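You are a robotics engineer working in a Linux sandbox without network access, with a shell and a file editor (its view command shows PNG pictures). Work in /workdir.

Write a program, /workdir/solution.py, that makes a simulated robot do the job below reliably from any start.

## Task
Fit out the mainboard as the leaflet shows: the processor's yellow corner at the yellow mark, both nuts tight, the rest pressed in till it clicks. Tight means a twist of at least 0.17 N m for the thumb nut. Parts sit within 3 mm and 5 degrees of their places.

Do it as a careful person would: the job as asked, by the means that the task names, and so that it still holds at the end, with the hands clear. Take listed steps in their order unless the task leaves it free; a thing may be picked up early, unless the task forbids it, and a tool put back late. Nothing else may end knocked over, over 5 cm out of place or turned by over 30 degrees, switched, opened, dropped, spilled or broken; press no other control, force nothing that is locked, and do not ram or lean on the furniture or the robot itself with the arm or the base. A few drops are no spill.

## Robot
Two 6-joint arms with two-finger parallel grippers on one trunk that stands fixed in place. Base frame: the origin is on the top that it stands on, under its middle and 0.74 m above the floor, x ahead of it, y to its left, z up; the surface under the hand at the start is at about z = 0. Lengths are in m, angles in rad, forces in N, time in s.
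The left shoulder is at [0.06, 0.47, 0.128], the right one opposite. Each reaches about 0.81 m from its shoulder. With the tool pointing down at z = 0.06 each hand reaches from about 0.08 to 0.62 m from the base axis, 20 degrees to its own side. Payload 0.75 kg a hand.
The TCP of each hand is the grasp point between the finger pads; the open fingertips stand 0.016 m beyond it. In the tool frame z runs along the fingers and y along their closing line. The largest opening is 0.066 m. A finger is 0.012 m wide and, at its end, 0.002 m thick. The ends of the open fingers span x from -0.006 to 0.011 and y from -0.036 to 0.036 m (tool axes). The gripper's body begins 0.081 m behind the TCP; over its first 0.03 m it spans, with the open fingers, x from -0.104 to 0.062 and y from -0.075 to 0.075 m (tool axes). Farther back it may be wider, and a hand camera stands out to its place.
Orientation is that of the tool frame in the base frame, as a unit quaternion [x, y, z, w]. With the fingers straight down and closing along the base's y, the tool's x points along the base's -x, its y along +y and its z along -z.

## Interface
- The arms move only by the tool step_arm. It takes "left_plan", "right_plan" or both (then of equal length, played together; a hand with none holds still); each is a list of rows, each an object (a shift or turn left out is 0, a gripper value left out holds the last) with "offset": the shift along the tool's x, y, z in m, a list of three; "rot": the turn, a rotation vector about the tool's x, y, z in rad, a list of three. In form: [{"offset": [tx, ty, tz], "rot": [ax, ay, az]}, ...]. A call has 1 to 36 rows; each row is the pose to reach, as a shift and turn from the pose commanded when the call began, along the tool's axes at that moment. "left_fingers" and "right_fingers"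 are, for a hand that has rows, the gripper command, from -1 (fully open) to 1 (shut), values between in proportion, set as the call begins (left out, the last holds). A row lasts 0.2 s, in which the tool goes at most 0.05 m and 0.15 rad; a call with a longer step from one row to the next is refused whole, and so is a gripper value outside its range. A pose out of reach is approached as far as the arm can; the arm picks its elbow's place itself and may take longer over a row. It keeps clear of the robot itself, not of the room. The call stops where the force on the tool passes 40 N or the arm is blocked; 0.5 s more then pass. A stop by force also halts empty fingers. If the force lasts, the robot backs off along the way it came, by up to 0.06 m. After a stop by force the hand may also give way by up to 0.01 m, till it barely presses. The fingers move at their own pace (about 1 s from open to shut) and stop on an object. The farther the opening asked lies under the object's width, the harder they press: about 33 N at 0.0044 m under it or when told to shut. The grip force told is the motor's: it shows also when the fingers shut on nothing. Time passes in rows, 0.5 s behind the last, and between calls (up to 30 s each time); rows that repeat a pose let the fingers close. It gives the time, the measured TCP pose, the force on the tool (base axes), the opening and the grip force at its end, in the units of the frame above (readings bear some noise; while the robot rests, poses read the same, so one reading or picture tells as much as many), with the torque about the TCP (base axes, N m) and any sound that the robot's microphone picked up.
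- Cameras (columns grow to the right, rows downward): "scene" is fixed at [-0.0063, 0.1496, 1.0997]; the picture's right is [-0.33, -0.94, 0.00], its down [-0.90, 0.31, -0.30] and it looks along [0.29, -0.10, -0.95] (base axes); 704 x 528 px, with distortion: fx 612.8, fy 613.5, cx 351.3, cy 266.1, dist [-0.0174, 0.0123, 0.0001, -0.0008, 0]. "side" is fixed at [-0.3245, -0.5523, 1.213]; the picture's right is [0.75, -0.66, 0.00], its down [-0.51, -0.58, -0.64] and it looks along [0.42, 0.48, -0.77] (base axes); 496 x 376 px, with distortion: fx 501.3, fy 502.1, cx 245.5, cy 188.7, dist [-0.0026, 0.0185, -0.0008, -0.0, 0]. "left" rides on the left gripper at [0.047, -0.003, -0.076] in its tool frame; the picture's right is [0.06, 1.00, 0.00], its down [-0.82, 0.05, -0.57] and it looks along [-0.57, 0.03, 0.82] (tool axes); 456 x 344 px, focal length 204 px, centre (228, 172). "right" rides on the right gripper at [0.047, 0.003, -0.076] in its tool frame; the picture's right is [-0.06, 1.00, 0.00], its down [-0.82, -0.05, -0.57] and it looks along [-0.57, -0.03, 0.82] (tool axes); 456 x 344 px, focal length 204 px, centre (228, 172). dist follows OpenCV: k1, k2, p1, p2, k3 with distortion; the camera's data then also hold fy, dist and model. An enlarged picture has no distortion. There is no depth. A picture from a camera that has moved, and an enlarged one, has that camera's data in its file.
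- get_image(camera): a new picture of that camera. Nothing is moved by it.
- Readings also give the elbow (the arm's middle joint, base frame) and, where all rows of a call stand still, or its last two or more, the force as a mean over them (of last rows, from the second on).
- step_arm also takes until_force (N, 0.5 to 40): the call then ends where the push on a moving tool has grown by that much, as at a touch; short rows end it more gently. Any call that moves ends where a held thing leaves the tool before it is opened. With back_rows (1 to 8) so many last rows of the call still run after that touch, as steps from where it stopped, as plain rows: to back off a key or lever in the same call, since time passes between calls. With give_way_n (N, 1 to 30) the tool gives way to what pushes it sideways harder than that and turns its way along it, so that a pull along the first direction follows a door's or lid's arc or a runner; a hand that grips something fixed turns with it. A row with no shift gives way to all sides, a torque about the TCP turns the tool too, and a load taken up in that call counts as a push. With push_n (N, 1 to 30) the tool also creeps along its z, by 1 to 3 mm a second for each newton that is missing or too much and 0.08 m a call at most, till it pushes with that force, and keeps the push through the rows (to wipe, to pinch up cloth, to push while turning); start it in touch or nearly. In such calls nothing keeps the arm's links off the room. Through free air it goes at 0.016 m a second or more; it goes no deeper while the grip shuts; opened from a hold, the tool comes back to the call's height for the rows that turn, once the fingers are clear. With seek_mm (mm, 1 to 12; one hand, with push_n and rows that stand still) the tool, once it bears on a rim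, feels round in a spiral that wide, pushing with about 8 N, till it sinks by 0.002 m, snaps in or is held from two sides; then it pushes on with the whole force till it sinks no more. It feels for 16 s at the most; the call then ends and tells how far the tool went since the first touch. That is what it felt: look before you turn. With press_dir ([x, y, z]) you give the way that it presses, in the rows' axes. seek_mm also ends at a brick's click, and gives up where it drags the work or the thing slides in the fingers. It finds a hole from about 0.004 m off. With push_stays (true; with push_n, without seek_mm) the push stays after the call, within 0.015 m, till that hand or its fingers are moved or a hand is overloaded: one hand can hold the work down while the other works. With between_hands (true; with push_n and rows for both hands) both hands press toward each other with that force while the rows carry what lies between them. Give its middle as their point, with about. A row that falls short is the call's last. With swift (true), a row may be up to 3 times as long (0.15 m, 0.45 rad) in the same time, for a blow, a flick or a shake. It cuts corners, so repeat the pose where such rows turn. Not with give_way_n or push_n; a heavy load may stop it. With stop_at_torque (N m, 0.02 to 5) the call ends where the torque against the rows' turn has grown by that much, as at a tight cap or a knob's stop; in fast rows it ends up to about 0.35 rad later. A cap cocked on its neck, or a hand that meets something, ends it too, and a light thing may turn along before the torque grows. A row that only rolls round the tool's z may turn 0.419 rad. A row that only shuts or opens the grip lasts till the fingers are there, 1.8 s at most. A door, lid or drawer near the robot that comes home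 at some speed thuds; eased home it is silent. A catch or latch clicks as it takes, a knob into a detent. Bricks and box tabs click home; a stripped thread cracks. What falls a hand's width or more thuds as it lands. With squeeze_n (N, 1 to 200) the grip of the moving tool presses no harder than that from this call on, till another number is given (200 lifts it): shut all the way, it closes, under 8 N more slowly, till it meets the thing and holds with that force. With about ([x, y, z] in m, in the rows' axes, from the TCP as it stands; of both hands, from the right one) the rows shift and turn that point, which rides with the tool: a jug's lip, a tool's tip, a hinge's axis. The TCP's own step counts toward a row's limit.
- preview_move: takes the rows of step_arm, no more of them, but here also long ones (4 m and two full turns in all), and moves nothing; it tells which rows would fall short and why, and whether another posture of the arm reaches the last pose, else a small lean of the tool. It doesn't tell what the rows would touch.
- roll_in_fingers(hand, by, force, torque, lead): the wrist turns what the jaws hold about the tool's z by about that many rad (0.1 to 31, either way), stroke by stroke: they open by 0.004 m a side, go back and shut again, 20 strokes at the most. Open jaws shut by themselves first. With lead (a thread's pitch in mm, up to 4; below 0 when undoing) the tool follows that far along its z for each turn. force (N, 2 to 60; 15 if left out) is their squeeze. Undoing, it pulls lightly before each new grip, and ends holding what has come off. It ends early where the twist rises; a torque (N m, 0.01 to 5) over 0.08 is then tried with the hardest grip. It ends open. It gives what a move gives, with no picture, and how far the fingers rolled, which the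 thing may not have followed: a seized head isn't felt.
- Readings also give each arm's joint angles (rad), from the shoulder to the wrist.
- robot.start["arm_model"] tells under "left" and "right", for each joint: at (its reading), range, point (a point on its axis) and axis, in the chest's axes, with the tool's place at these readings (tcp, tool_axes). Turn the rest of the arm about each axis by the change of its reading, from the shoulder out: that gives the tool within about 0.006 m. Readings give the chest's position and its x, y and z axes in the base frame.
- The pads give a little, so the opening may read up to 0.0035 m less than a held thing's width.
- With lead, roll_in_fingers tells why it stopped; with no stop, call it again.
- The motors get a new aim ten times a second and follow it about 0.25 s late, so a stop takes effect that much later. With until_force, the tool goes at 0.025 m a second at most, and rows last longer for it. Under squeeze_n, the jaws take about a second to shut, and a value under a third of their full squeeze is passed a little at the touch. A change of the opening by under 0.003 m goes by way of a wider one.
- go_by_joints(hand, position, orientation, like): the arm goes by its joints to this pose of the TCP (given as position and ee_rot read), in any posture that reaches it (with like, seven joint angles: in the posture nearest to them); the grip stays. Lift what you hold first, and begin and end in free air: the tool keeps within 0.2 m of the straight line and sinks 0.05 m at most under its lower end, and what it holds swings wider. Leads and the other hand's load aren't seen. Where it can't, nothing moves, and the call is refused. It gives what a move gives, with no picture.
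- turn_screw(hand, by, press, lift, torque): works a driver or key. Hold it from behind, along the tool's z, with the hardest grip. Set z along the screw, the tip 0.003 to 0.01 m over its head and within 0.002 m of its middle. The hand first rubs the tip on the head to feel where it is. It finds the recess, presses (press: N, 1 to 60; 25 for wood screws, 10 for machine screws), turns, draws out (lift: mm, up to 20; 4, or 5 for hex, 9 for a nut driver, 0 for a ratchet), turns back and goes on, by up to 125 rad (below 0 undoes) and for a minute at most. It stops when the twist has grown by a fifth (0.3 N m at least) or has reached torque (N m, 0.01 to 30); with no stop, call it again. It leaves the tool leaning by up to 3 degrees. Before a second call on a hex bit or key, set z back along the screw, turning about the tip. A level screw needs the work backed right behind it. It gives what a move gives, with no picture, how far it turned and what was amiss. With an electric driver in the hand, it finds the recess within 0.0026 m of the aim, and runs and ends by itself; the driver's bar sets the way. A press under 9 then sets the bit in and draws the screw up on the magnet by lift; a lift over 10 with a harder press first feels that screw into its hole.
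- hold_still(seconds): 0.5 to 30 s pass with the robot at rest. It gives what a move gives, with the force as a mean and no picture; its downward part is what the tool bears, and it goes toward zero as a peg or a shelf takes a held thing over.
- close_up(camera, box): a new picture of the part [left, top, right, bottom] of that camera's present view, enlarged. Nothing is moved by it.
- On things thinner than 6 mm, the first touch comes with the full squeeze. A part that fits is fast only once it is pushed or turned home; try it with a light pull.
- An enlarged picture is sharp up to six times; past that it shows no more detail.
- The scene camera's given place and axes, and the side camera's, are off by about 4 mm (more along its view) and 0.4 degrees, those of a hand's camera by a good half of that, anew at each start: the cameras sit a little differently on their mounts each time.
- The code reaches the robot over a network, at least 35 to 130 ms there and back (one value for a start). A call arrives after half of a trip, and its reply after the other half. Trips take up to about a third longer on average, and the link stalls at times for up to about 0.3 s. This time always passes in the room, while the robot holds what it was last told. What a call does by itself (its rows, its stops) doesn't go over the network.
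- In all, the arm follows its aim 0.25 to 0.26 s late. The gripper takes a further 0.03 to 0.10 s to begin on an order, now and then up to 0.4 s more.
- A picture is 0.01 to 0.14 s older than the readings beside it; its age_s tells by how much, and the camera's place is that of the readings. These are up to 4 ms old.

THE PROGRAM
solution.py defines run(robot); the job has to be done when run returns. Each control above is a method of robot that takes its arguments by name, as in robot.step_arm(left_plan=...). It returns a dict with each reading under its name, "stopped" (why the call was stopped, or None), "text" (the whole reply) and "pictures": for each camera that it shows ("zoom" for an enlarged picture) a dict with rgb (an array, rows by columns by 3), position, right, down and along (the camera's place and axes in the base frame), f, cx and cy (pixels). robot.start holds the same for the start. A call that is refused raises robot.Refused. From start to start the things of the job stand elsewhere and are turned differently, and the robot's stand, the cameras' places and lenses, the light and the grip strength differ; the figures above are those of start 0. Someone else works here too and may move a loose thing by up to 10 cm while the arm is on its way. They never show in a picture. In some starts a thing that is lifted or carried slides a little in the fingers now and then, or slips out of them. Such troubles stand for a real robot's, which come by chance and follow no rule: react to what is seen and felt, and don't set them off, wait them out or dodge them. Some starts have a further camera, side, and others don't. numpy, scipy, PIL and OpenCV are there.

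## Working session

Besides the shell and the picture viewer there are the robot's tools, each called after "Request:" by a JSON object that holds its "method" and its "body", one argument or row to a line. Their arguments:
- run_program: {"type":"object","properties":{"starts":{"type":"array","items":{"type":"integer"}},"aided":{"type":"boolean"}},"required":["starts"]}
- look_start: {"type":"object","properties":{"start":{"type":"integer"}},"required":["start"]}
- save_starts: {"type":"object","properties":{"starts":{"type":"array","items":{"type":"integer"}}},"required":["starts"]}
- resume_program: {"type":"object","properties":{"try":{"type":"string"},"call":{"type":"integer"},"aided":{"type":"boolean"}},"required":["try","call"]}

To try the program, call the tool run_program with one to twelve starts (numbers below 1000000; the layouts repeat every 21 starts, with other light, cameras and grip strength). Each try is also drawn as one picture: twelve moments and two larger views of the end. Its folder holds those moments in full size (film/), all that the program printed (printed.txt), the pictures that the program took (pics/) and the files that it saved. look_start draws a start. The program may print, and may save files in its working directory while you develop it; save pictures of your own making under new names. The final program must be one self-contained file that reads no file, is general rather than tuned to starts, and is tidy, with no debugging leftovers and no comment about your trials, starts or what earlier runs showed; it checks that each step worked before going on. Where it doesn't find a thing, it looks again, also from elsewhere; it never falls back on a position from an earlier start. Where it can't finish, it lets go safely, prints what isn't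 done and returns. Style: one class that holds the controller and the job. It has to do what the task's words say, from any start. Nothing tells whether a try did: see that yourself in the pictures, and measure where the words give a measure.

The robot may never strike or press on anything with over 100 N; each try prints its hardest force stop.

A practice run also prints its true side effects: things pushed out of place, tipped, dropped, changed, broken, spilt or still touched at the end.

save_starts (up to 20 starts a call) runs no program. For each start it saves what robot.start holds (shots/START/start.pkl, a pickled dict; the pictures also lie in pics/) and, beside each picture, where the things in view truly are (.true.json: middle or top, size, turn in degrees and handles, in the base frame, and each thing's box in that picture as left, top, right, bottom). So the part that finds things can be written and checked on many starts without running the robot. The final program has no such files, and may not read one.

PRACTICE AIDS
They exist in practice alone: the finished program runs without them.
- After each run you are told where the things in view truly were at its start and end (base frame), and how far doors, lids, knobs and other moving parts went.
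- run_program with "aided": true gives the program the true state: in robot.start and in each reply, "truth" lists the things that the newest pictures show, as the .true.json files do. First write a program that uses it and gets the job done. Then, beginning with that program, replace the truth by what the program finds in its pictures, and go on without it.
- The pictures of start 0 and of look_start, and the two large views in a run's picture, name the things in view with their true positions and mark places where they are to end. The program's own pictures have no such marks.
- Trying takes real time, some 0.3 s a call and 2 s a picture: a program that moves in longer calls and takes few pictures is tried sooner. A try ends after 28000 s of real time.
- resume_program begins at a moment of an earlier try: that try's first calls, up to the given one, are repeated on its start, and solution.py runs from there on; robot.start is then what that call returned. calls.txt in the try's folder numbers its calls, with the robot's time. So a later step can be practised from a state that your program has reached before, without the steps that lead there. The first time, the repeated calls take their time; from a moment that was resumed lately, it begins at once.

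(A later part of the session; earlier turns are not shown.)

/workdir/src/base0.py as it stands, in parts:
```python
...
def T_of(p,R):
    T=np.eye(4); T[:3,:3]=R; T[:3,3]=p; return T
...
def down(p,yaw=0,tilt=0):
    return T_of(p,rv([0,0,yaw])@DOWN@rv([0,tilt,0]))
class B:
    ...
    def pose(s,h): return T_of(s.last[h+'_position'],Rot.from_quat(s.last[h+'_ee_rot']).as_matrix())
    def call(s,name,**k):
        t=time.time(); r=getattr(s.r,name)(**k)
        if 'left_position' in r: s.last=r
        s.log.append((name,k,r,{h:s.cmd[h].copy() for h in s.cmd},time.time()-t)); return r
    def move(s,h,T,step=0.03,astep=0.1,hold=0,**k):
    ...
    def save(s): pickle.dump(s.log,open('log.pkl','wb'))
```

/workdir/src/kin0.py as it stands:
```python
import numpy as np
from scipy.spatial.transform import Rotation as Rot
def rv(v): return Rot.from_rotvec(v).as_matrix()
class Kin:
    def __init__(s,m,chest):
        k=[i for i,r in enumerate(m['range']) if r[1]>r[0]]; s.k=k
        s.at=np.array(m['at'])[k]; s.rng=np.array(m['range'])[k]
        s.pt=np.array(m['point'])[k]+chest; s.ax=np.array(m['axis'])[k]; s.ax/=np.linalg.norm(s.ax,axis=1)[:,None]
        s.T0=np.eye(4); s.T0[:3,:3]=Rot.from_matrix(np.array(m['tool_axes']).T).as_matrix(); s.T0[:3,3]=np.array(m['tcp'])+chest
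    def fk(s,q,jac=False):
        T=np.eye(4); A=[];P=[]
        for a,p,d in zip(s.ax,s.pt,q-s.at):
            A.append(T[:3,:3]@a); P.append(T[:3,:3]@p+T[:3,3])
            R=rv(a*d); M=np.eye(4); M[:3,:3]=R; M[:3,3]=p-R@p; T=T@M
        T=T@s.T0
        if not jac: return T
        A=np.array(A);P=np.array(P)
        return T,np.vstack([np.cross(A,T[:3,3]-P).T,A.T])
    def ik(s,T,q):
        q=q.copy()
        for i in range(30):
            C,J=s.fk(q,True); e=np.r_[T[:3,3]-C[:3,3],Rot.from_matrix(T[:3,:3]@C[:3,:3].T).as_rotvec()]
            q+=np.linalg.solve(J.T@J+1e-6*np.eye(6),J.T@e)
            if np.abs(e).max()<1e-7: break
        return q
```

View /tmp/a.png

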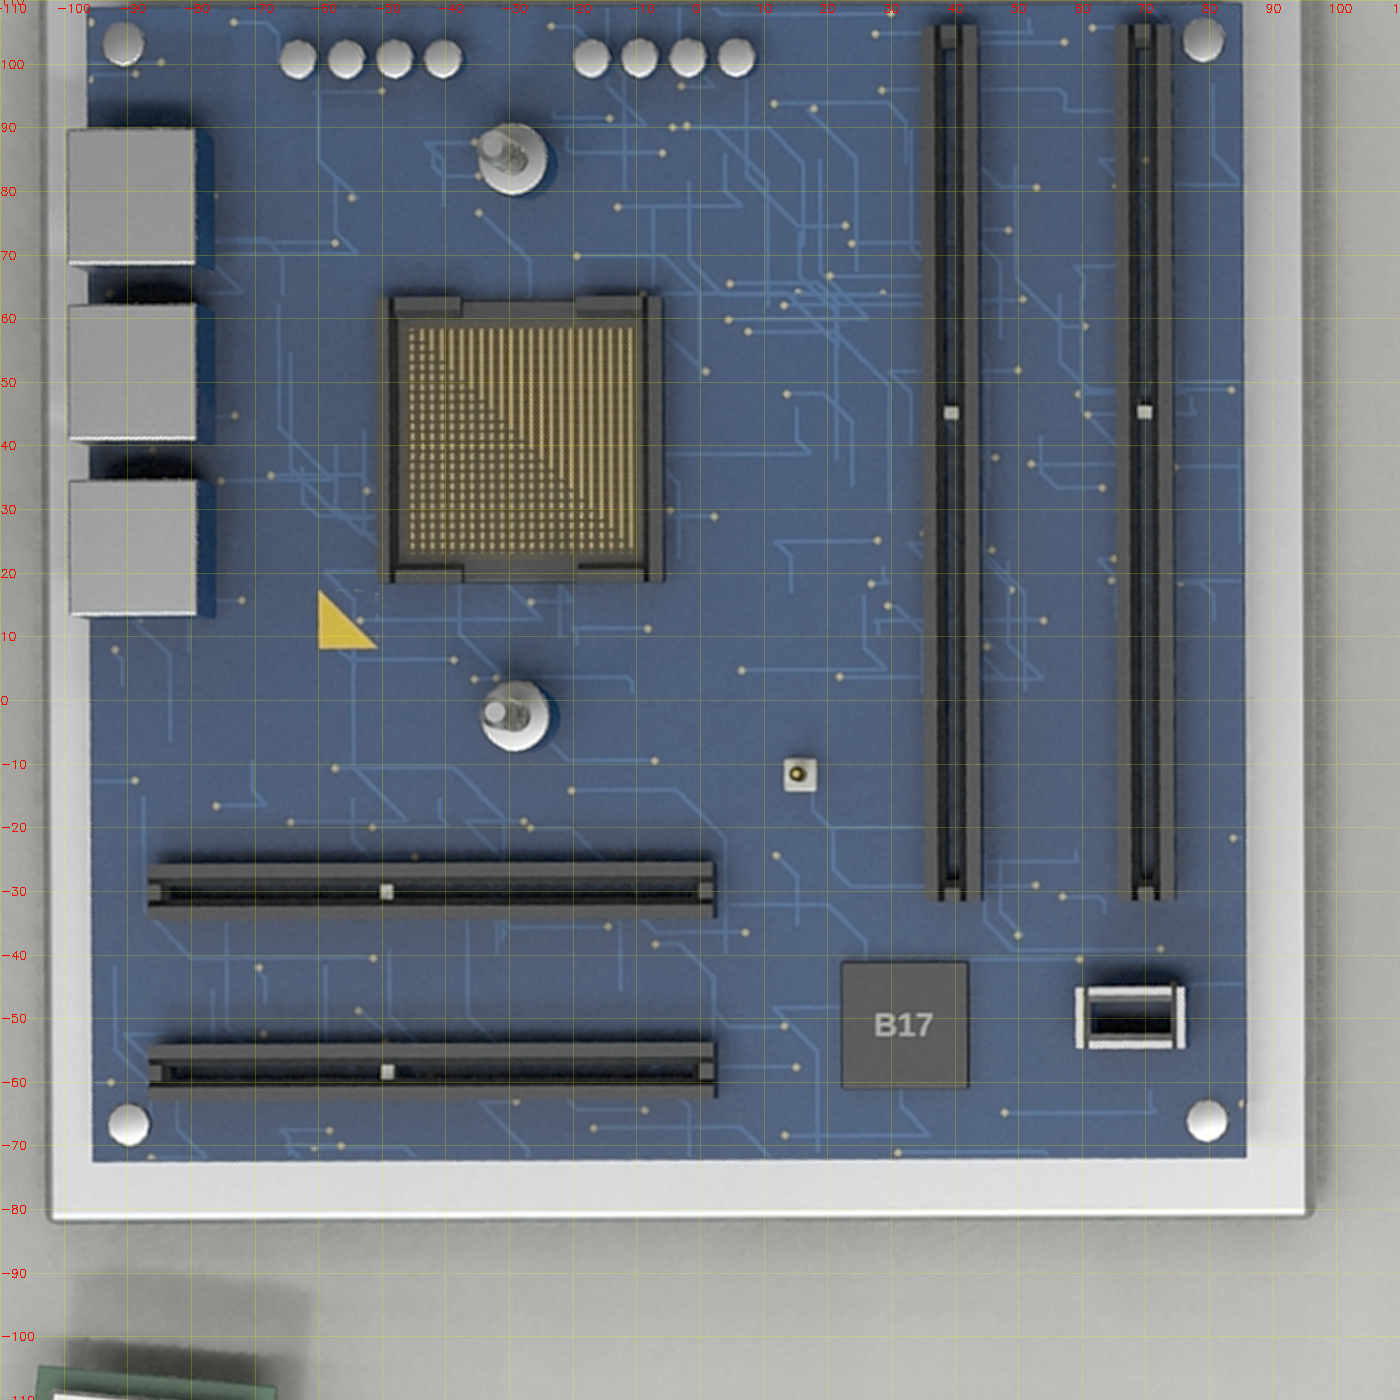

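```bash
cd /workdir; cat > tools/lay.py <<'E'
import json, numpy as np, glob
def layout(i):
    seen={}
    for f in glob.glob(f'/workdir/shots/{i}/pics/*.true.json'):
        for t in json.load(open(f))['things']: seen[(t['name'],tuple(t['centre']))]=t
    return list(seen.values())
E
cat > /tmp/a.py <<'E'
import sys; sys.path.insert(0,'tools')
from lay import *
SL=np.array([.06,.47,.128]); SR=np.array([.06,-.47,.128])
def mint(p,d,S,lim=0.595):
    for t in range(0,61,2):
        for s in(1,-1):
            w=p+0.2*(np.cos(np.radians(t))*np.array([0,0,1])+s*np.sin(np.radians(t))*d)
            if np.linalg.norm(w-S)<lim: return t*s
    return 99
for i in range(20):
    L=layout(i); o=f'{i:2d} '
    rig=[t for t in L if 'rig' in t['name']][0]; a=np.radians(rig['yaw']); bx=np.array([np.cos(a),np.sin(a),0]); by=np.array([-bx[1],bx[0],0]); c=np.array(rig['centre'])*[1,1,0]
    o+='yaw %4d '%rig['yaw']
    for t in sorted([t for t in L if t['name']=='memory module'],key=lambda t:-t['centre'][1]):
        a=np.radians(t['yaw']); y=np.array([-np.sin(a),np.cos(a),0]); p=np.array(t['centre']); p[2]=0.047
        o+=' ram L %3d %3d %3d|'%(mint(p,y,SL),mint(p-0.025*y,y,SL),mint(p-0.05*y,y,SL))
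    o+=' R ins %3d %3d'%tuple(mint(c+bx*x+by*0.018+[0,0,.055],by,SR) for x in(.0445,.0745))
    t=[t for t in L if t['name']=='boot stick'][0]; a=np.radians(t['yaw']); x=np.array([np.cos(a),np.sin(a),0]); p=np.array(t['centre']); p[2]=0.05
    u=c+bx*.072-by*.068+[0,0,.06]
    o+=' stick L %3d  R ins %3d %3d'%(mint(p,x,SL),mint(u,bx,SR),mint(u,by,SR))
    o+=' Lout35 %.3f'%np.linalg.norm(u+0.2*(bx*.574+[0,0,.82])-SL)
    for t in L:
        if t['name'].endswith(' card'):
            p=np.array(t['centre'])+[0,0,.21]; o+=' card L%.2f R%.2f%s'%(np.linalg.norm(p-SL),np.linalg.norm(p-SR),'u' if t['tilt']<20 else ' ')
    print(o)
E
python3 /tmp/a.py
```

```text
 0 yaw  -88  ram L  -2   0   0| ram L -18 -10  -4| R ins  99 -40 stick L -24  R ins   8 -24 Lout35 0.514 card L0.55 R0.42  card L0.51 R0.60 
 1 yaw  -90  ram L  -6   0   0| ram L -16 -10  -2| R ins  99 -40 stick L -28  R ins   8 -22 Lout35 0.536 card L0.46 R0.51  card L0.37 R0.62 
 2 yaw  -87  ram L -16 -10  -2| ram L -38 -32 -24| R ins  99 -42 stick L -34  R ins  10 -20 Lout35 0.562 card L0.40 R0.59  card L0.52 R0.46 
 3 yaw  -90  ram L  -6   0   0| ram L -24 -18 -12| R ins  99 -40 stick L -26  R ins   8 -22 Lout35 0.536 card L0.31 R0.68  card L0.46 R0.52 
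 4 yaw  -89  ram L   0   0   0| ram L  -4   0   0| R ins  99 -38 stick L -12  R ins   6 -24 Lout35 0.504 card L0.54 R0.54u card L0.67 R0.50 
 5 yaw  -77  ram L  -4   0   0| ram L -38 -32 -28| R ins -54 -40 stick L -24  R ins  14 -16 Lout35 0.583 card L0.58 R0.41  card L0.51 R0.46 
 6 yaw   81  ram L  -8  -2   0| ram L -30 -24 -18| R ins  99  99 stick L -28  R ins -40  99 Lout35 0.259 card L0.56 R0.42  card L0.47 R0.69 
 7 yaw  -90  ram L -10  -2   0| ram L -28 -20 -14| R ins  99 -40 stick L -28  R ins   8 -22 Lout35 0.536 card L0.59 R0.42  card L0.56 R0.70 
 8 yaw -103  ram L   0   0   0| ram L -10  -4   0| R ins  99  99 stick L -16  R ins  16  99 Lout35 0.532 card L0.47 R0.51  card L0.67 R0.60 
 9 yaw  -77  ram L   0   0   0| ram L   0   0   0| R ins  99 -38 stick L   0  R ins   8 -20 Lout35 0.475 card L0.44 R0.53  card L0.55 R0.43 
10 yaw  -78  ram L  -6   0   0| ram L -32 -26 -20| R ins -44 -28 stick L -24  R ins   4  -6 Lout35 0.546 card L0.73 R0.56  card L0.53 R0.45 
11 yaw   98  ram L   0   0   0| ram L -16  -8  -2| R ins  99  99 stick L -18  R ins  99  99 Lout35 0.359 card L0.51 R0.47  card L0.63 R0.40 
12 yaw    2  ram L   0   0   0| ram L -18 -12  -6| R ins -48 -58 stick L -20  R ins -44 -28 Lout35 0.621 card L0.33 R0.67  card L0.56 R0.48u
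13 yaw  -85  ram L   0   0   0| ram L  -8   0   0| R ins  99 -40 stick L -14  R ins  10 -20 Lout35 0.548 card L0.55 R0.43  card L0.64 R0.39 
14 yaw  -90  ram L  -8   0   0| ram L -22 -16  -8| R ins -34  -4 stick L -28  R ins   0   0 Lout35 0.521 card L0.52 R0.77  card L0.57 R0.41 
15 yaw -178  ram L   0   0   0| ram L   0   0   0| R ins  16  14 stick L -12  R ins  99  40 Lout35 0.260 card L0.49 R0.73  card L0.50 R0.49 
16 yaw  173  ram L -10  -4   0| ram L -28 -22 -14| R ins  20  18 stick L -30  R ins  99  46 Lout35 0.232 card L0.59 R0.48u card L0.54 R0.45 
17 yaw -172  ram L   0   0   0| ram L -12  -4   0| R ins  36  34 stick L -20  R ins  99  99 Lout35 0.216 card L0.48 R0.50  card L0.54 R0.52u
18 yaw  -95  ram L  -6   0   0| ram L -32 -26 -20| R ins  99  99 stick L -26  R ins  12  99 Lout35 0.530 card L0.49 R0.48  card L0.65 R0.37 
19 yaw  -95  ram L   0   0   0| ram L -16  -8  -2| R ins  99  99 stick L -18  R ins  16  99 Lout35 0.513 card L0.28 R0.69  card L0.64 R0.39 
```

```bash
cd /workdir
cat src/base0.py src/kin0.py > solution.py; cat >> solution.py <<'E'
def run(robot):
    b=B(robot); h='left'; b.show=lambda h:None
    K=Kin(robot.start['arm_model'][h],np.array(robot.start['chest position']))
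    def gb(T):
        r=b.call('go_by_joints',hand=h,position=list(T[:3,3]),orientation=list(Rot.from_matrix(T[:3,:3]).as_quat())); b.cmd[h]=T.copy(); return r
    def qs():
        qr=np.array(b.last[h+'_joint angles'])[K.k]; return K.ik(b.pose(h),qr),K.ik(b.cmd[h],qr)
    np.set_printoptions(precision=1,suppress=True,linewidth=200)
    def st(tag):
        q,c=qs(); print(tag,'t',b.last['time'],'q-c',(q-c)*1e3,'err',(b.pose(h)-b.cmd[h])[:3,3]*1e3)
    r=robot.preview_move(left_plan=[{'offset':[0,0,0.01]}]); print(r)
    r=robot.preview_move(left_plan=[{'offset':[-0.6,0,0.01]}]); print(r['text'])
    T=down([0.33,0.18,0.10])
    r=gb(T); print(r['text']); st('gb')
    b.call('hold_still',seconds=1); st('hold')
    def play(cs,hold=0):
        T0=b.cmd[h]; rows=[]
        for c in list(cs)+[cs[-1]]*hold:
            Tn=K.fk(c); D=np.linalg.inv(T0)@Tn; rows.append({'offset':list(D[:3,3]),'rot':list(Rot.from_matrix(D[:3,:3]).as_rotvec())})
        b.cmd[h]=Tn; return b.call('step_arm',left_plan=rows)
    c0=qs()[1]; q0=c0.copy()
    sg=np.array([1,1,-1,1,1,1.])
    for d in list(range(0,25,3))+list(range(21,-25,-3))+list(range(-21,1,3)):
        play([c0+sg*d*1e-3],1); q,c=qs(); print(d,(q-q0)*sg*1e3)
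    for k in range(4):
        c1=c0+np.random.RandomState(k).uniform(-.03,.03,6)
        play([c1],2); st('plain')
        amp=np.array([12,18,16,12,10,14])*1e-3*sg
        seq=[]
        for a in (1.3,-1.1,0.9,-0.75,0.6,-0.45,0.3): seq+=[c1+a*amp]*2
        play(seq+[c1],1); st('dither')
    b.save()
E
```

```text
(no output)
```

Request:
{"method": "run_program", "body": {
  "starts": [1,3]
}}

```text
start 1: the program ran to its end; ended at 55 s after 45 calls; force stops 0; side effects: none; picture: runs/006_start1/film.png
truly, at the start (base frame, m): mainboard test rig middle [0.33, 0.17, 0.026], turned -90.0 degrees; processor middle [0.263, 0.34, 0.017], turned -93.0 degrees; processor cooler middle [0.394, 0.34, 0.021], turned -103.0 degrees; thumb nut middle [0.474, 0.154, 0.008], turned 32.0 degrees; thumb nut middle [0.485, 0.304, 0.008], turned 173.0 degrees; cooler fan middle [0.203, 0.409, 0.008], turned -85.0 degrees; memory module middle [0.396, -0.02, 0.028], turned -105.0 degrees; memory module middle [0.385, -0.059, 0.028], turned -105.0 degrees; network card middle [0.142, 0.024, 0.006], turned -178.0 degrees; sound card middle [0.168, 0.132, 0.006], turned -122.0 degrees; chip heat sink middle [0.166, 0.285, 0.008], turned -179.0 degrees; boot stick middle [0.376, -0.094, 0.029], turned -105.0 degrees; beeper middle [0.313, 0.427, 0.007], turned -63.0 degrees; arcade stick case middle [0.33, -0.44, 0.026], turned -90.0 degrees; leaflet middle [0.629, -0.44, 0.133], turned -90.0 degrees; shaft sleeve middle [0.395, -0.25, 0.016], turned -90.0 degrees
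truly, at the end (base frame, m): mainboard test rig middle [0.33, 0.17, 0.026], turned -90.0 degrees; processor middle [0.263, 0.34, 0.017], turned -93.0 degrees; processor cooler middle [0.394, 0.34, 0.021], turned -103.0 degrees; thumb nut middle [0.474, 0.154, 0.008], turned 32.0 degrees; thumb nut middle [0.485, 0.304, 0.008], turned 173.0 degrees; cooler fan middle [0.203, 0.409, 0.008], turned -85.0 degrees; memory module middle [0.396, -0.02, 0.028], turned -105.0 degrees; memory module middle [0.385, -0.059, 0.028], turned -105.0 degrees; network card middle [0.142, 0.024, 0.006], turned -178.0 degrees; sound card middle [0.168, 0.132, 0.006], turned -122.0 degrees; chip heat sink middle [0.166, 0.285, 0.008], turned -179.0 degrees; boot stick middle [0.376, -0.094, 0.029], turned -105.0 degrees; beeper middle [0.313, 0.427, 0.007], turned -63.0 degrees; processor rest middle [0.263, 0.34, 0.007], turned -93.0 degrees; arcade stick case middle [0.33, -0.44, 0.026], turned -90.0 degrees; card holder middle [0.359, -0.042, 0.008], turned -105.0 degrees
 0.08, -0.04]
left_opening: 0.0661
left_grip_force: 0.1
left_joint angles: [0.817, 0.201, 0.0, 1.754, 0.003, 1.194, 0.812]
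left_elbow: [0.141, 0.3839, 0.41]
right_position: [0.3945, -0.4701, 0.2023]
right_ee_rot: [-0.003, 1.0, -0.001, -0.01]
right_force: [0.5, -0.6, 1.1]
right_torque: [-0.03, 0.0, 0.01]
right_opening: 0.0661
right_grip_force: 0.1
right_joint angles: [0.002, -0.065, 0.0, 1.733, -0.002, 1.492, -0.005]
right_elbow: [0.1, -0.47, 0.431]
chest position: [-0.0, -0.0001, 0.1281]
chest axes: [[1.0, 0.0, 0.0], [0.0, 1.0, 0.0], [0.0, 0.0, 1.0]]
gb t 1.7 q-c [-3.2  2.3  3.9  1.7  0.8 -7.9] err [-0.3  1.7 -2. ]
hold t 3.2 q-c [-3.1  5.   3.6  1.8  1.2 -5.8] err [-0.4  1.7 -3. ]
0 [-3.1  4.9 -4.6  1.9  0.4 -5.7]
3 [-0.5 10.6 -4.8  2.3  5.8 -1.3]
6 [ 3.2 12.2 -4.7  5.5  6.9  1.2]
9 [ 6.6 14.1 -3.9  4.2  7.4  5. ]
12 [10.3 15.2 -3.   5.9  8.4  8.1]
15 [12.3 22.3  2.3 15.7 17.4 16.5]
18 [14.7 24.8  2.9 14.4 17.1 17.4]
21 [21.2 27.2  5.  14.6 16.7 19.8]
24 [21.1 33.4 10.3 24.2 23.8 20.2]
21 [20.8 33.7 11.  20.9 21.5 19. ]
18 [20.9 34.  11.3 20.9 21.6 19.2]
15 [20.8 33.6 11.3 16.2 17.9 20.8]
12 [17.7 34.9 13.  12.9 15.7 19. ]
9 [12.8 35.3 12.9  8.1 14.  15.8]
6 [11.1 34.   9.6  8.  12.  14.1]
3 [10.5 29.4 -0.3 -0.   0.1 10.5]
0 [ 6.1 28.2 -1.2 -0.2  0.3  6.2]
-3 [ 0.2 26.6 -2.2 -0.4  1.   0.3]
-6 [ 0.1 21.6 -6.7 -6.7 -4.1 -1.3]
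-9 [-2.5 20.3 -7.1 -5.3 -4.6 -0.5]
-12 [ -4.3  13.9 -13.4 -13.1  -8.6  -1.3]
-15 [ -9.7  13.2 -14.1 -13.2  -8.6  -4.6]
-18 [-12.8   9.4 -18.8 -19.7 -17.9 -13.1]
-21 [-20.1   7.4 -20.6 -19.8 -17.8 -18.4]
-24 [-21.2   2.1 -25.4 -26.1 -25.7 -20.9]
-21 [-21.3   2.  -24.7 -19.9 -19.4 -23.6]
-18 [-21.5   1.7 -24.8 -19.9 -19.2 -23.8]
-15 [-20.6   1.1 -25.6 -13.7 -16.6 -21.3]
-12 [-21.1   1.3 -25.4 -12.   -9.5 -24.5]
-9 [-15.7   1.6 -23.1 -11.9  -7.5 -19.2]
-6 [-12.6   1.9 -20.9  -8.7  -5.6  -9.2]
-3 [ -6.8   3.4 -20.1  -8.6  -6.3  -3.5]
0 [ -7.9   8.  -10.4   3.8   7.   -5.3]
plain t 36.3 q-c [ -7.3   2.7   4.9   2.7   1.8 -13.2] err [ 0.4  3.1 -2.4]
dither t 40.1 q-c [-0.4 14.3  7.7 -2.4  4.5 -0.3] err [-2.2  3.3 -7.7]
plain t 41.2 q-c [ 3.4 14.2 20.9  2.7  3.1  0.5] err [ -6.5   4.2 -11.7]
dither t 45.0 q-c [-0.3 14.6 12.1 -0.7 -2.6  2.1] err [-2.3  2.8 -9.4]
plain t 46.1 q-c [-0.7 25.9  1.3  0.8  0.2 -9.2] err [ -0.6   0.9 -10.7]
dither t 49.9 q-c [-0.7 14.1 13.  -0.8 -1.   1.4] err [-2.5  3.3 -9.3]
plain t 51.1 q-c [-5.8  6.8 13.4 -3.2  0.3 -7.6] err [-0.9  5.2 -6.3]
dither t 54.8 q-c [-0.3 19.2  6.5  2.1  4.4 -2. ] err [-2.6  2.4 -9.3]

start 3: the program ran to its end; ended at 55 s after 45 calls; force stops 0; side effects: none; picture: runs/006_start3/film.png
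truly, at the start (base frame, m): mainboard test rig middle [0.33, 0.17, 0.026], turned -90.0 degrees; processor middle [0.302, 0.313, 0.017], turned -83.0 degrees; processor cooler middle [0.422, 0.39, 0.021], turned -162.0 degrees; thumb nut middle [0.476, 0.238, 0.008], turned 64.0 degrees; thumb nut middle [0.349, 0.382, 0.008], turned -25.0 degrees; cooler fan middle [0.242, 0.461, 0.008], turned -138.0 degrees; memory module middle [0.41, -0.007, 0.028], turned -88.0 degrees; memory module middle [0.411, -0.047, 0.028], turned -88.0 degrees; network card middle [0.167, 0.196, 0.006], turned 171.0 degrees; sound card middle [0.152, 0.03, 0.006], turned 33.0 degrees; chip heat sink middle [0.134, 0.302, 0.008], turned 111.0 degrees; boot stick middle [0.413, -0.083, 0.029], turned -88.0 degrees; beeper middle [0.48, 0.167, 0.007], turned 155.0 degrees; card holder middle [0.381, -0.038, 0.008], turned -88.0 degrees; ball top middle [0.33, -0.175, 0.016], turned -90.0 degrees; small orange button middle [0.395, -0.185, 0.015], turned -90.0 degrees
truly, at the end (base frame, m): mainboard test rig middle [0.33, 0.17, 0.026], turned -90.0 degrees; processor middle [0.302, 0.313, 0.017], turned -83.0 degrees; processor cooler middle [0.422, 0.39, 0.021], turned -162.0 degrees; thumb nut middle [0.476, 0.238, 0.008], turned 64.0 degrees; thumb nut middle [0.349, 0.382, 0.008], turned -25.0 degrees; cooler fan middle [0.242, 0.461, 0.008], turned -138.0 degrees; memory module middle [0.41, -0.007, 0.028], turned -88.0 degrees; memory module middle [0.411, -0.047, 0.028], turned -88.0 degrees; network card middle [0.167, 0.196, 0.006], turned 171.0 degrees; sound card middle [0.152, 0.03, 0.006], turned 33.0 degrees; chip heat sink middle [0.134, 0.302, 0.008], turned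 111.0 degrees; boot stick middle [0.413, -0.083, 0.029], turned -88.0 degrees; beeper middle [0.48, 0.167, 0.007], turned 155.0 degrees; processor rest middle [0.302, 0.313, 0.007], turned -83.0 degrees; card holder middle [0.381, -0.038, 0.008], turned -88.0 degrees; ball top middle [0.33, -0.175, 0.016], turned -90.0 degrees
.09]
left_opening: 0.0661
left_grip_force: 0.0
left_joint angles: [0.817, 0.202, 0.0, 1.751, 0.002, 1.197, 0.813]
left_elbow: [0.1409, 0.383, 0.4101]
right_position: [0.3466, -0.0554, 0.2124]
right_ee_rot: [-0.005, 1.0, -0.011, -0.008]
right_force: [-4.3, -6.1, -4.1]
right_torque: [0.08, 0.02, 0.0]
right_opening: 0.0661
right_grip_force: 0.1
right_joint angles: [0.965, 0.597, 0.0, 0.742, 0.002, 1.833, 0.956]
right_elbow: [0.1841, -0.291, 0.343]
chest position: [-0.0001, 0.0, 0.128]
chest axes: [[1.0, 0.0, 0.0], [0.0, 1.0, 0.0], [0.0, 0.0, 1.0]]
gb t 1.5 q-c [-3.1  4.8  0.7  0.3  2.9 -5.2] err [ 0.2  1.5 -2.1]
hold t 3.0 q-c [-3.8  7.5  2.3  0.4  1.5 -4. ] err [ 0.2  1.9 -3.6]
0 [-3.8  7.3 -3.3  0.4  0.7 -4. ]
3 [ 0.8  9.2 -3.1  0.5 -1.   4.6]
6 [-0.  12.9 -2.5  5.3  2.8  2. ]
9 [ 2.1 16.  -3.   7.3  9.1  5.3]
12 [ 5.2 17.6 -2.4  8.9  9.3  5.9]
15 [ 8.6 17.9 -2.9  9.   8.6  9.2]
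18 [11.7 26.3  2.1 15.8 16.2 11.8]
21 [15.  27.6  3.9 17.5 18.  16.5]
24 [18.2 27.8  4.2 17.7 18.  19.6]
21 [18.5 29.   6.1 17.7 18.6 19.9]
18 [18.6 29.   9.3 17.7 21.8 20.1]
15 [18.4 29.4  9.3 13.  20.2 17.7]
12 [17.6 29.6  5.8 12.5  8.1 16.9]
9 [14.5 28.9  5.1 12.4  8.2 13.8]
6 [10.8 29.2  5.9  7.8 10.3  9.9]
3 [ 6.4 28.9  5.   9.2 11.2  4.9]
0 [ 7.  26.4  0.8  1.3  2.7  6.5]
-3 [ 2.7 25.1 -3.5  2.6 -1.8  1.7]
-6 [  0.9  16.4 -10.2  -3.9  -8.1   0.4]
-9 [ -4.2  14.5 -13.6  -5.5 -11.   -2. ]
-12 [ -6.1  13.5 -14.3  -5.6 -10.7  -6. ]
-15 [ -9.2   8.7 -19.9 -13.4 -12.7 -10. ]
-18 [-13.1   5.3 -22.8 -13.5 -15.2 -17.8]
-21 [-14.8  -0.7 -28.9 -19.9 -23.6 -17. ]
-24 [-20.   -4.4 -34.2 -19.9 -25.3 -22.1]
-21 [-20.   -5.4 -35.3 -19.9 -25.3 -22.1]
-18 [-20.5  -4.5 -33.6 -18.2 -14.7 -23.4]
-15 [-20.   -5.2 -34.3 -16.7 -16.1 -23.4]
-12 [-18.   -4.4 -29.8 -12.  -13.9 -15.4]
-9 [-15.5  -3.2 -27.8 -10.4 -11.6 -13.5]
-6 [-12.5  -2.6 -26.6 -10.4 -10.9  -8.5]
-3 [ -9.1   1.8 -24.7  -2.4  -6.6  -4.2]
0 [ -6.6   2.2 -23.8  -2.4  -6.   -5.7]
plain t 36.0 q-c [-8.5  0.8 17.2  1.4 -4.3 -5.9] err [-0.9  5.5 -5. ]
dither t 39.7 q-c [ 1.5 13.  14.   0.7 -0.6  0.3] err [-3.8  3.1 -8.9]
plain t 40.9 q-c [ 5.5 12.9 18.9 -0.7 -4.8  1.8] err [ -5.1   2.4 -10.6]
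dither t 44.7 q-c [ 0.6 17.9  7.5 -3.6  4.3  3.9] err [-2.2  3.  -9.5]
plain t 45.8 q-c [-1.3 28.6 -1.4 -3.8  1.8 -8.2] err [  0.5   1.3 -11. ]
dither t 49.6 q-c [-1.4 15.5 11.4  2.1 -3.7 -0.4] err [-2.   2.4 -9.4]
plain t 50.8 q-c [-4.4  5.8 18.  -0.2 -6.3 -3.3] err [-1.8  4.5 -7.2]
dither t 54.5 q-c [-1.  10.9 12.6  0.4  2.4 -0.1] err [-3.   3.7 -7.7]
```

```bash
cd /workdir; head -c 900 runs/006_start1/printed.txt; echo; echo ....;  grep -A100 '^gb' runs/006_start1/printed.txt;  grep -A100 '^gb' runs/006_start3/printed.txt
```

```text
{'stopped': None, 'text': 'every row is in reach', 'every row is in reach': '', 'pictures': {}}
left hand would fall short: row 1 (row 1: joint 5 at its end (1 is at the shoulder); short by 0.366 m and 0.0 rad; no clear posture reaches the last pose from here)
time: 1.7
left_position: [0.3297, 0.1817, 0.098]
left_ee_rot: [0.002, 1.0, 0.002, -0.003]
left_force: [1.0, 0.1, 1.1]
left_torque: [0.02, 0.08, -0.04]
left_opening: 0.0661
left_grip_force: 0.1
left_joint angles: [0.817, 0.201, 0.0, 1.754, 0.003, 1.194, 0.812]
left_elbow: [0.141, 0.3839, 0.41]
right_position: [0.3945, -0.4701, 0.2023]
right_ee_rot: [-0.003, 1.0, -0.001, -0.01]
right_force: [0.5, -0.6, 1.1]
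right_torque: [-0.03, 0.0, 0.01]
right_opening: 0.0661
right_grip_force: 0.1
right_joint angles: [0.002, -0.065, 0.0, 1.733, -0.002, 1.492, -0.005]
right_elbow: [0.1, -0.47, 0.431]
chest position: [-0.0, -0.0001, 0.1281]
chest axe
....
gb t 1.7 q-c [-3.2  2.3  3.9  1.7  0.8 -7.9] err [-0.3  1.7 -2. ]
hold t 3.2 q-c [-3.1  5.   3.6  1.8  1.2 -5.8] err [-0.4  1.7 -3. ]
0 [-3.1  4.9 -4.6  1.9  0.4 -5.7]
3 [-0.5 10.6 -4.8  2.3  5.8 -1.3]
6 [ 3.2 12.2 -4.7  5.5  6.9  1.2]
9 [ 6.6 14.1 -3.9  4.2  7.4  5. ]
12 [10.3 15.2 -3.   5.9  8.4  8.1]
15 [12.3 22.3  2.3 15.7 17.4 16.5]
18 [14.7 24.8  2.9 14.4 17.1 17.4]
21 [21.2 27.2  5.  14.6 16.7 19.8]
24 [21.1 33.4 10.3 24.2 23.8 20.2]
21 [20.8 33.7 11.  20.9 21.5 19. ]
18 [20.9 34.  11.3 20.9 21.6 19.2]
15 [20.8 33.6 11.3 16.2 17.9 20.8]
12 [17.7 34.9 13.  12.9 15.7 19. ]
9 [12.8 35.3 12.9  8.1 14.  15.8]
6 [11.1 34.   9.6  8.  12.  14.1]
3 [10.5 29.4 -0.3 -0.   0.1 10.5]
0 [ 6.1 28.2 -1.2 -0.2  0.3  6.2]
-3 [ 0.2 26.6 -2.2 -0.4  1.   0.3]
-6 [ 0.1 21.6 -6.7 -6.7 -4.1 -1.3]
-9 [-2.5 20.3 -7.1 -5.3 -4.6 -0.5]
-12 [ -4.3  13.9 -13.4 -13.1  -8.6  -1.3]
-15 [ -9.7  13.2 -14.1 -13.2  -8.6  -4.6]
-18 [-12.8   9.4 -18.8 -19.7 -17.9 -13.1]
-21 [-20.1   7.4 -20.6 -19.8 -17.8 -18.4]
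-24 [-21.2   2.1 -25.4 -26.1 -25.7 -20.9]
-21 [-21.3   2.  -24.7 -19.9 -19.4 -23.6]
-18 [-21.5   1.7 -24.8 -19.9 -19.2 -23.8]
-15 [-20.6   1.1 -25.6 -13.7 -16.6 -21.3]
-12 [-21.1   1.3 -25.4 -12.   -9.5 -24.5]
-9 [-15.7   1.6 -23.1 -11.9  -7.5 -19.2]
-6 [-12.6   1.9 -20.9  -8.7  -5.6  -9.2]
-3 [ -6.8   3.4 -20.1  -8.6  -6.3  -3.5]
0 [ -7.9   8.  -10.4   3.8   7.   -5.3]
plain t 36.3 q-c [ -7.3   2.7   4.9   2.7   1.8 -13.2] err [ 0.4  3.1 -2.4]
dither t 40.1 q-c [-0.4 14.3  7.7 -2.4  4.5 -0.3] err [-2.2  3.3 -7.7]
plain t 41.2 q-c [ 3.4 14.2 20.9  2.7  3.1  0.5] err [ -6.5   4.2 -11.7]
dither t 45.0 q-c [-0.3 14.6 12.1 -0.7 -2.6  2.1] err [-2.3  2.8 -9.4]
plain t 46.1 q-c [-0.7 25.9  1.3  0.8  0.2 -9.2] err [ -0.6   0.9 -10.7]
dither t 49.9 q-c [-0.7 14.1 13.  -0.8 -1.   1.4] err [-2.5  3.3 -9.3]
plain t 51.1 q-c [-5.8  6.8 13.4 -3.2  0.3 -7.6] err [-0.9  5.2 -6.3]
dither t 54.8 q-c [-0.3 19.2  6.5  2.1  4.4 -2. ] err [-2.6  2.4 -9.3]
gb t 1.5 q-c [-3.1  4.8  0.7  0.3  2.9 -5.2] err [ 0.2  1.5 -2.1]
hold t 3.0 q-c [-3.8  7.5  2.3  0.4  1.5 -4. ] err [ 0.2  1.9 -3.6]
0 [-3.8  7.3 -3.3  0.4  0.7 -4. ]
3 [ 0.8  9.2 -3.1  0.5 -1.   4.6]
6 [-0.  12.9 -2.5  5.3  2.8  2. ]
9 [ 2.1 16.  -3.   7.3  9.1  5.3]
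12 [ 5.2 17.6 -2.4  8.9  9.3  5.9]
15 [ 8.6 17.9 -2.9  9.   8.6  9.2]
18 [11.7 26.3  2.1 15.8 16.2 11.8]
21 [15.  27.6  3.9 17.5 18.  16.5]
24 [18.2 27.8  4.2 17.7 18.  19.6]
21 [18.5 29.   6.1 17.7 18.6 19.9]
18 [18.6 29.   9.3 17.7 21.8 20.1]
15 [18.4 29.4  9.3 13.  20.2 17.7]
12 [17.6 29.6  5.8 12.5  8.1 16.9]
9 [14.5 28.9  5.1 12.4  8.2 13.8]
6 [10.8 29.2  5.9  7.8 10.3  9.9]
3 [ 6.4 28.9  5.   9.2 11.2  4.9]
0 [ 7.  26.4  0.8  1.3  2.7  6.5]
-3 [ 2.7 25.1 -3.5  2.6 -1.8  1.7]
-6 [  0.9  16.4 -10.2  -3.9  -8.1   0.4]
-9 [ -4.2  14.5 -13.6  -5.5 -11.   -2. ]
-12 [ -6.1  13.5 -14.3  -5.6 -10.7  -6. ]
-15 [ -9.2   8.7 -19.9 -13.4 -12.7 -10. ]
-18 [-13.1   5.3 -22.8 -13.5 -15.2 -17.8]
-21 [-14.8  -0.7 -28.9 -19.9 -23.6 -17. ]
-24 [-20.   -4.4 -34.2 -19.9 -25.3 -22.1]
-21 [-20.   -5.4 -35.3 -19.9 -25.3 -22.1]
-18 [-20.5  -4.5 -33.6 -18.2 -14.7 -23.4]
-15 [-20.   -5.2 -34.3 -16.7 -16.1 -23.4]
-12 [-18.   -4.4 -29.8 -12.  -13.9 -15.4]
-9 [-15.5  -3.2 -27.8 -10.4 -11.6 -13.5]
-6 [-12.5  -2.6 -26.6 -10.4 -10.9  -8.5]
-3 [ -9.1   1.8 -24.7  -2.4  -6.6  -4.2]
0 [ -6.6   2.2 -23.8  -2.4  -6.   -5.7]
plain t 36.0 q-c [-8.5  0.8 17.2  1.4 -4.3 -5.9] err [-0.9  5.5 -5. ]
dither t 39.7 q-c [ 1.5 13.  14.   0.7 -0.6  0.3] err [-3.8  3.1 -8.9]
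plain t 40.9 q-c [ 5.5 12.9 18.9 -0.7 -4.8  1.8] err [ -5.1   2.4 -10.6]
dither t 44.7 q-c [ 0.6 17.9  7.5 -3.6  4.3  3.9] err [-2.2  3.  -9.5]
plain t 45.8 q-c [-1.3 28.6 -1.4 -3.8  1.8 -8.2] err [  0.5   1.3 -11. ]
dither t 49.6 q-c [-1.4 15.5 11.4  2.1 -3.7 -0.4] err [-2.   2.4 -9.4]
plain t 50.8 q-c [-4.4  5.8 18.  -0.2 -6.3 -3.3] err [-1.8  4.5 -7.2]
dither t 54.5 q-c [-1.  10.9 12.6  0.4  2.4 -0.1] err [-3.   3.7 -7.7]
```

```bash
cd /workdir
cat src/base0.py src/kin0.py > solution.py; cat >> solution.py <<'E'
def proj(p,X):
    d=np.array(X)-p['position']; z=d@p['along']
    return np.array([p['cx']+p['f']*(d@p['right'])/z,p['cy']+p['f']*(d@p['down'])/z])
def run(robot):
    b=B(robot); b.show=lambda h:None; h='left'
    K=Kin(robot.start['arm_model'][h],np.array(robot.start['chest position']))
    def gb(T,h='left'):
        r=b.call('go_by_joints',hand=h,position=list(T[:3,3]),orientation=list(Rot.from_matrix(T[:3,:3]).as_quat())); b.cmd[h]=T.copy(); return r
    b.move('right',down([0.3,-0.47,0.3]),step=0.05)
    tr=robot.start['truth']; shots=[]
    def snap(t,c,zoom,tag):
        p=robot.get_image(camera=h)['pictures'][h]
        shots.append((h,t,tag+'full',p,{k:v for k,v in b.last.items() if k.startswith(h)}))
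        for cc in c:
            u=proj(p,cc); w=228/zoom; hh=172/zoom; u=np.clip(u,[w,hh],[456-w,344-hh])
            shots.append((h,t,tag,robot.close_up(camera=h,box=[u[0]-w,u[1]-hh,u[0]+w,u[1]+hh])['pictures']['zoom'],shots[-1][4]))
    if robot.start['pictures']['scene']['f']>680:
        sc=robot.start['pictures']['scene']; P=np.array([0.35,0.25,0.38]); d=P-sc['position']; d/=np.linalg.norm(d)
        z=np.array([0.6,-0.8,0]); z-=d*(z@d); z/=np.linalg.norm(z)
        for x in (d,np.cross(d,z),-d):
            T=T_of(P,np.array([x,np.cross(z,x),z]).T); gb(T)
            for f in (-1,0.7):
                b.move(h,T,hold=5,left_fingers=f)
                for back,w in ((0.08,170),(0.03,80)):
                    u=proj(sc,P-z*back); u=np.clip(u,[w,w*.75],[704-w,528-w*.75])
                    shots.append(('scene',None,'grip',robot.close_up(camera='scene',box=[u[0]-w,u[1]-w*.75,u[0]+w,u[1]+w*.75])['pictures']['zoom'],{k:v for k,v in b.last.items() if k.startswith(h)}))
        gb(down([0.3,0.3,0.25])); b.move(h,b.cmd[h],left_fingers=-1)
    for t in tr:
        if t['name'] in ('leaflet','arcade stick case','shaft sleeve','ball top','small orange button','processor rest','card holder'): continue
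        c=np.array(t['centre']); rig='rig' in t['name']
        for yaw,tilt in ((-0.7,0.45),(-1.9,0.45),(0.6,0.45),(1.7,0.3),(-0.2,-0.1)) if rig else ((-0.7,0.5),(-1.7,0.5),(0.5,0.3)):
            R=down([0,0,0],yaw,-tilt)[:3,:3]
            ray=R@np.array([-0.36,0,0.93]); cam=c-ray*(0.19 if rig else 0.17); P=cam-R@[0.047,0,-0.076]; P[2]=max(P[2],0.095)
            W=P-0.2*R[:,2]; dd=np.linalg.norm(W-[0.06,0.47,0.128])
            if dd>0.59 or dd<0.25 or max(W[0],P[0])>0.47 or np.hypot(*W[:2])<0.2: continue
            try:
                U=b.cmd[h].copy(); U[2,3]=0.17; gb(U); gb(T_of(P+[0,0,0.06],R)); gb(T_of(P,R))
            except robot.Refused as e: continue
            b.call('hold_still',seconds=0.5)
            Rb=rv([0,0,np.radians(t['yaw'])])
            if rig: snap(t,[c+Rb@v for v in([-.025,.02,0],[.06,.05,-.01],[.05,-.055,-.01],[-.04,-.06,-.01])],2.6,'b')
            else: snap(t,[c],min(5,0.2/max(t['size'])),'p')
    pickle.dump(shots,open('shots.pkl','wb'))
E
```

```text
(no output)
```

Request:
{"method": "run_program", "body": {
  "starts": [7,12,3],
  "aided": true
}}

```text
start 7: the program crashed; ended at 3 s after 2 calls; force stops 0; side effects: none; picture: runs/007_start7/film.png
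truly, at the start (base frame, m): mainboard test rig middle [0.33, 0.17, 0.026], turned -90.0 degrees; processor middle [0.303, 0.368, 0.017], turned -126.0 degrees; processor cooler middle [0.137, 0.108, 0.021], turned 42.0 degrees; thumb nut middle [0.383, 0.35, 0.008], turned -132.0 degrees; thumb nut middle [0.293, 0.428, 0.008], turned 119.0 degrees; cooler fan middle [0.497, 0.454, 0.008], turned -167.0 degrees; memory module middle [0.412, -0.016, 0.028], turned -91.0 degrees; memory module middle [0.411, -0.056, 0.028], turned -91.0 degrees; network card middle [0.222, -0.09, 0.006], turned -120.0 degrees; sound card middle [0.461, 0.095, 0.011], turned -80.0 degrees; chip heat sink middle [0.174, 0.339, 0.008], turned 6.0 degrees; boot stick middle [0.41, -0.092, 0.029], turned -91.0 degrees; beeper middle [0.474, 0.179, 0.007], turned -134.0 degrees; card holder middle [0.381, -0.045, 0.008], turned -91.0 degrees; ball top middle [0.33, -0.175, 0.016], turned -90.0 degrees; small orange button middle [0.395, -0.185, 0.015], turned -90.0 degrees
truly, at the end (base frame, m): mainboard test rig middle [0.33, 0.17, 0.026], turned -90.0 degrees; processor middle [0.303, 0.368, 0.017], turned -126.0 degrees; processor cooler middle [0.137, 0.108, 0.021], turned 42.0 degrees; thumb nut middle [0.383, 0.35, 0.008], turned -132.0 degrees; thumb nut middle [0.293, 0.428, 0.008], turned 119.0 degrees; cooler fan middle [0.497, 0.454, 0.008], turned -167.0 degrees; memory module middle [0.412, -0.016, 0.028], turned -91.0 degrees; memory module middle [0.411, -0.056, 0.028], turned -91.0 degrees; network card middle [0.222, -0.09, 0.006], turned -120.0 degrees; sound card middle [0.461, 0.095, 0.011], turned -80.0 degrees; chip heat sink middle [0.174, 0.339, 0.008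], turned 6.0 degrees; boot stick middle [0.41, -0.092, 0.029], turned -91.0 degrees; beeper middle [0.474, 0.179, 0.007], turned -134.0 degrees; arcade stick case middle [0.33, -0.44, 0.026], turned -90.0 degrees; processor rest middle [0.303, 0.368, 0.007], turned -126.0 degrees; dust washer middle [0.33, -0.245, 0.015], turned -90.0 degrees
Traceback (most recent call last):
  File "solution.py", line 76, in run
    T=T_of(P,np.array([x,np.cross(z,x),z]).T); gb(T)
                                               ~~^^^
  File "solution.py", line 63, in gb
    r=b.call('go_by_joints',hand=h,position=list(T[:3,3]),orientation=list(Rot.from_matrix(T[:3,:3]).as_quat())); b.cmd[h]=T.copy(); return r
  File "solution.py", line 15, in call
    t=time.time(); r=getattr(s.r,name)(**k)
                     ~~~~~~~~~~~~~~~~~^^^^^
Refused: it found no way there; nothing moved

start 12: the program ran to its end; ended at 138 s after 154 calls; force stops 0; side effects: none; picture: runs/007_start12/film.png
truly, at the start (base frame, m): mainboard test rig middle [0.347, 0.144, 0.026], turned 2.0 degrees; processor middle [0.186, 0.354, 0.017], turned -63.0 degrees; processor cooler middle [0.298, 0.417, 0.021], turned -86.0 degrees; thumb nut middle [0.36, 0.319, 0.008], turned 170.0 degrees; thumb nut middle [0.458, 0.347, 0.008], turned 109.0 degrees; cooler fan middle [0.45, 0.473, 0.008], turned -121.0 degrees; memory module middle [0.378, -0.014, 0.028], turned -88.0 degrees; memory module middle [0.379, -0.053, 0.028], turned -88.0 degrees; network card middle [0.197, 0.183, 0.006], turned -90.0 degrees; sound card middle [0.249, -0.047, 0.038], turned -88.0 degrees; chip heat sink middle [0.269, 0.497, 0.008], turned 0.0 degrees; boot stick middle [0.38, -0.089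, 0.029], turned -88.0 degrees; beeper middle [0.243, 0.33, 0.007], turned -40.0 degrees; arcade stick case middle [0.33, -0.44, 0.026], turned -90.0 degrees; leaflet middle [0.629, -0.44, 0.133], turned -90.0 degrees; shaft sleeve middle [0.395, -0.25, 0.016], turned -90.0 degrees
truly, at the end (base frame, m): mainboard test rig middle [0.347, 0.144, 0.026], turned 2.0 degrees; processor middle [0.186, 0.354, 0.017], turned -63.0 degrees; processor cooler middle [0.298, 0.417, 0.021], turned -86.0 degrees; thumb nut middle [0.36, 0.319, 0.008], turned 170.0 degrees; thumb nut middle [0.458, 0.347, 0.008], turned 109.0 degrees; cooler fan middle [0.45, 0.473, 0.008], turned -121.0 degrees; memory module middle [0.378, -0.014, 0.028], turned -88.0 degrees; memory module middle [0.379, -0.053, 0.028], turned -88.0 degrees; network card middle [0.197, 0.183, 0.006], turned -90.0 degrees; sound card middle [0.249, -0.047, 0.038], turned -88.0 degrees; chip heat sink middle [0.269, 0.497, 0.008], turned 0.0 degrees; boot stick middle [0.38, -0.089, 0.029], turned -88.0 degrees; beeper middle [0.243, 0.33, 0.007], turned -40.0 degrees; processor rest middle [0.186, 0.354, 0.007], turned -63.0 degrees; arcade stick case middle [0.33, -0.44, 0.026], turned -90.0 degrees; address label middle [0.203, 0.645, 0.075], turned -90.0 degrees

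start 3: the program ran to its end; ended at 139 s after 166 calls; force stops 0; side effects: none; picture: runs/007_start3/film.png
truly, at the start (base frame, m): mainboard test rig middle [0.33, 0.17, 0.026], turned -90.0 degrees; processor middle [0.302, 0.313, 0.017], turned -83.0 degrees; processor cooler middle [0.422, 0.39, 0.021], turned -162.0 degrees; thumb nut middle [0.476, 0.238, 0.008], turned 64.0 degrees; thumb nut middle [0.349, 0.382, 0.008], turned -25.0 degrees; cooler fan middle [0.242, 0.461, 0.008], turned -138.0 degrees; memory module middle [0.41, -0.007, 0.028], turned -88.0 degrees; memory module middle [0.411, -0.047, 0.028], turned -88.0 degrees; network card middle [0.167, 0.196, 0.006], turned 171.0 degrees; sound card middle [0.152, 0.03, 0.006], turned 33.0 degrees; chip heat sink middle [0.134, 0.302, 0.008], turned 111.0 degrees; boot stick middle [0.413, -0.083, 0.029], turned -88.0 degrees; beeper middle [0.48, 0.167, 0.007], turned 155.0 degrees; card holder middle [0.381, -0.038, 0.008], turned -88.0 degrees; ball top middle [0.33, -0.175, 0.016], turned -90.0 degrees; small orange button middle [0.395, -0.185, 0.015], turned -90.0 degrees
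truly, at the end (base frame, m): mainboard test rig middle [0.33, 0.17, 0.026], turned -90.0 degrees; processor middle [0.302, 0.313, 0.017], turned -83.0 degrees; processor cooler middle [0.422, 0.39, 0.021], turned -162.0 degrees; thumb nut middle [0.476, 0.238, 0.008], turned 64.0 degrees; thumb nut middle [0.349, 0.382, 0.008], turned -25.0 degrees; cooler fan middle [0.242, 0.461, 0.008], turned -138.0 degrees; memory module middle [0.41, -0.007, 0.028], turned -88.0 degrees; memory module middle [0.411, -0.047, 0.028], turned -88.0 degrees; network card middle [0.167, 0.196, 0.006], turned 171.0 degrees; sound card middle [0.152, 0.03, 0.006], turned 33.0 degrees; chip heat sink middle [0.134, 0.302, 0.008], turned 111.0 degrees; boot stick middle [0.413, -0.083, 0.029], turned -88.0 degrees; beeper middle [0.48, 0.167, 0.007], turned 155.0 degrees; leaflet middle [0.614, 0.187, 0.133], turned -92.0 degrees; card holder middle [0.381, -0.038, 0.008], turned -88.0 degrees; processor rest middle [0.302, 0.313, 0.007], turned -83.0 degrees
```

```bash
cd /workdir; cat > tools/sh.py <<'E'
import pickle, numpy as np, cv2
def mont(ps,cols,out,w=456,gamma=0.8,labels=None):
    ims=[]
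    for i,im in enumerate(ps):
        im=(255*(im/255.)**gamma).astype(np.uint8)[:,:,::-1]; im=cv2.resize(im,(w,w*344//456),interpolation=cv2.INTER_CUBIC if w>=im.shape[1] else cv2.INTER_AREA)
        cv2.putText(im,str(labels[i] if labels else i),(4,14),0,.5,(0,0,255),1); ims.append(im)
    while len(ims)%cols: ims.append(ims[0]*0)
    cv2.imwrite(out,np.vstack([np.hstack(ims[i:i+cols]) for i in range(0,len(ims),cols)]))
E
cat > /tmp/a.py <<'E'
import sys; sys.path.insert(0,'tools')
from sh import *
S=pickle.load(open('runs/007_start12/shots.pkl','rb'))+pickle.load(open('runs/007_start3/shots.pkl','rb'))
from collections import defaultdict
D=defaultdict(list)
for i,s in enumerate(S):
    if 'full' not in s[2]: D[s[1]['name']].append(i)
print(dict(D))
k=D['mainboard test rig'][:12]; mont([S[i][3]['rgb'] for i in k],3,'/tmp/a.png',520,labels=k)
k=sum([D[n][:m] for n,m in (('processor',2),('processor cooler',3),('thumb nut',1),('cooler fan',2),('chip heat sink',2),('beeper',1),('network card',2),('sound card',2),('memory module',1))],[])
mont([S[i][3]['rgb'] for i in k],4,'/tmp/b.png',400,labels=k)
E
python3 /tmp/a.py
```

```text
{'mainboard test rig': [1, 2, 3, 4, 6, 7, 8, 9, 11, 12, 13, 14, 16, 17, 18, 19, 21, 22, 23, 24, 62, 63, 64, 65, 67, 68, 69, 70, 72, 73, 74, 75, 77, 78, 79, 80, 82, 83, 84, 85], 'processor cooler': [26, 91, 93, 95], 'thumb nut': [28, 30, 32, 34, 97, 99, 101, 103], 'cooler fan': [36, 38, 40, 105], 'memory module': [42, 44, 46, 48, 107, 109, 111, 113], 'network card': [50], 'sound card': [52, 115], 'chip heat sink': [54, 117], 'boot stick': [56, 58, 119, 121], 'beeper': [60, 123, 125], 'processor': [87, 89]}
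```

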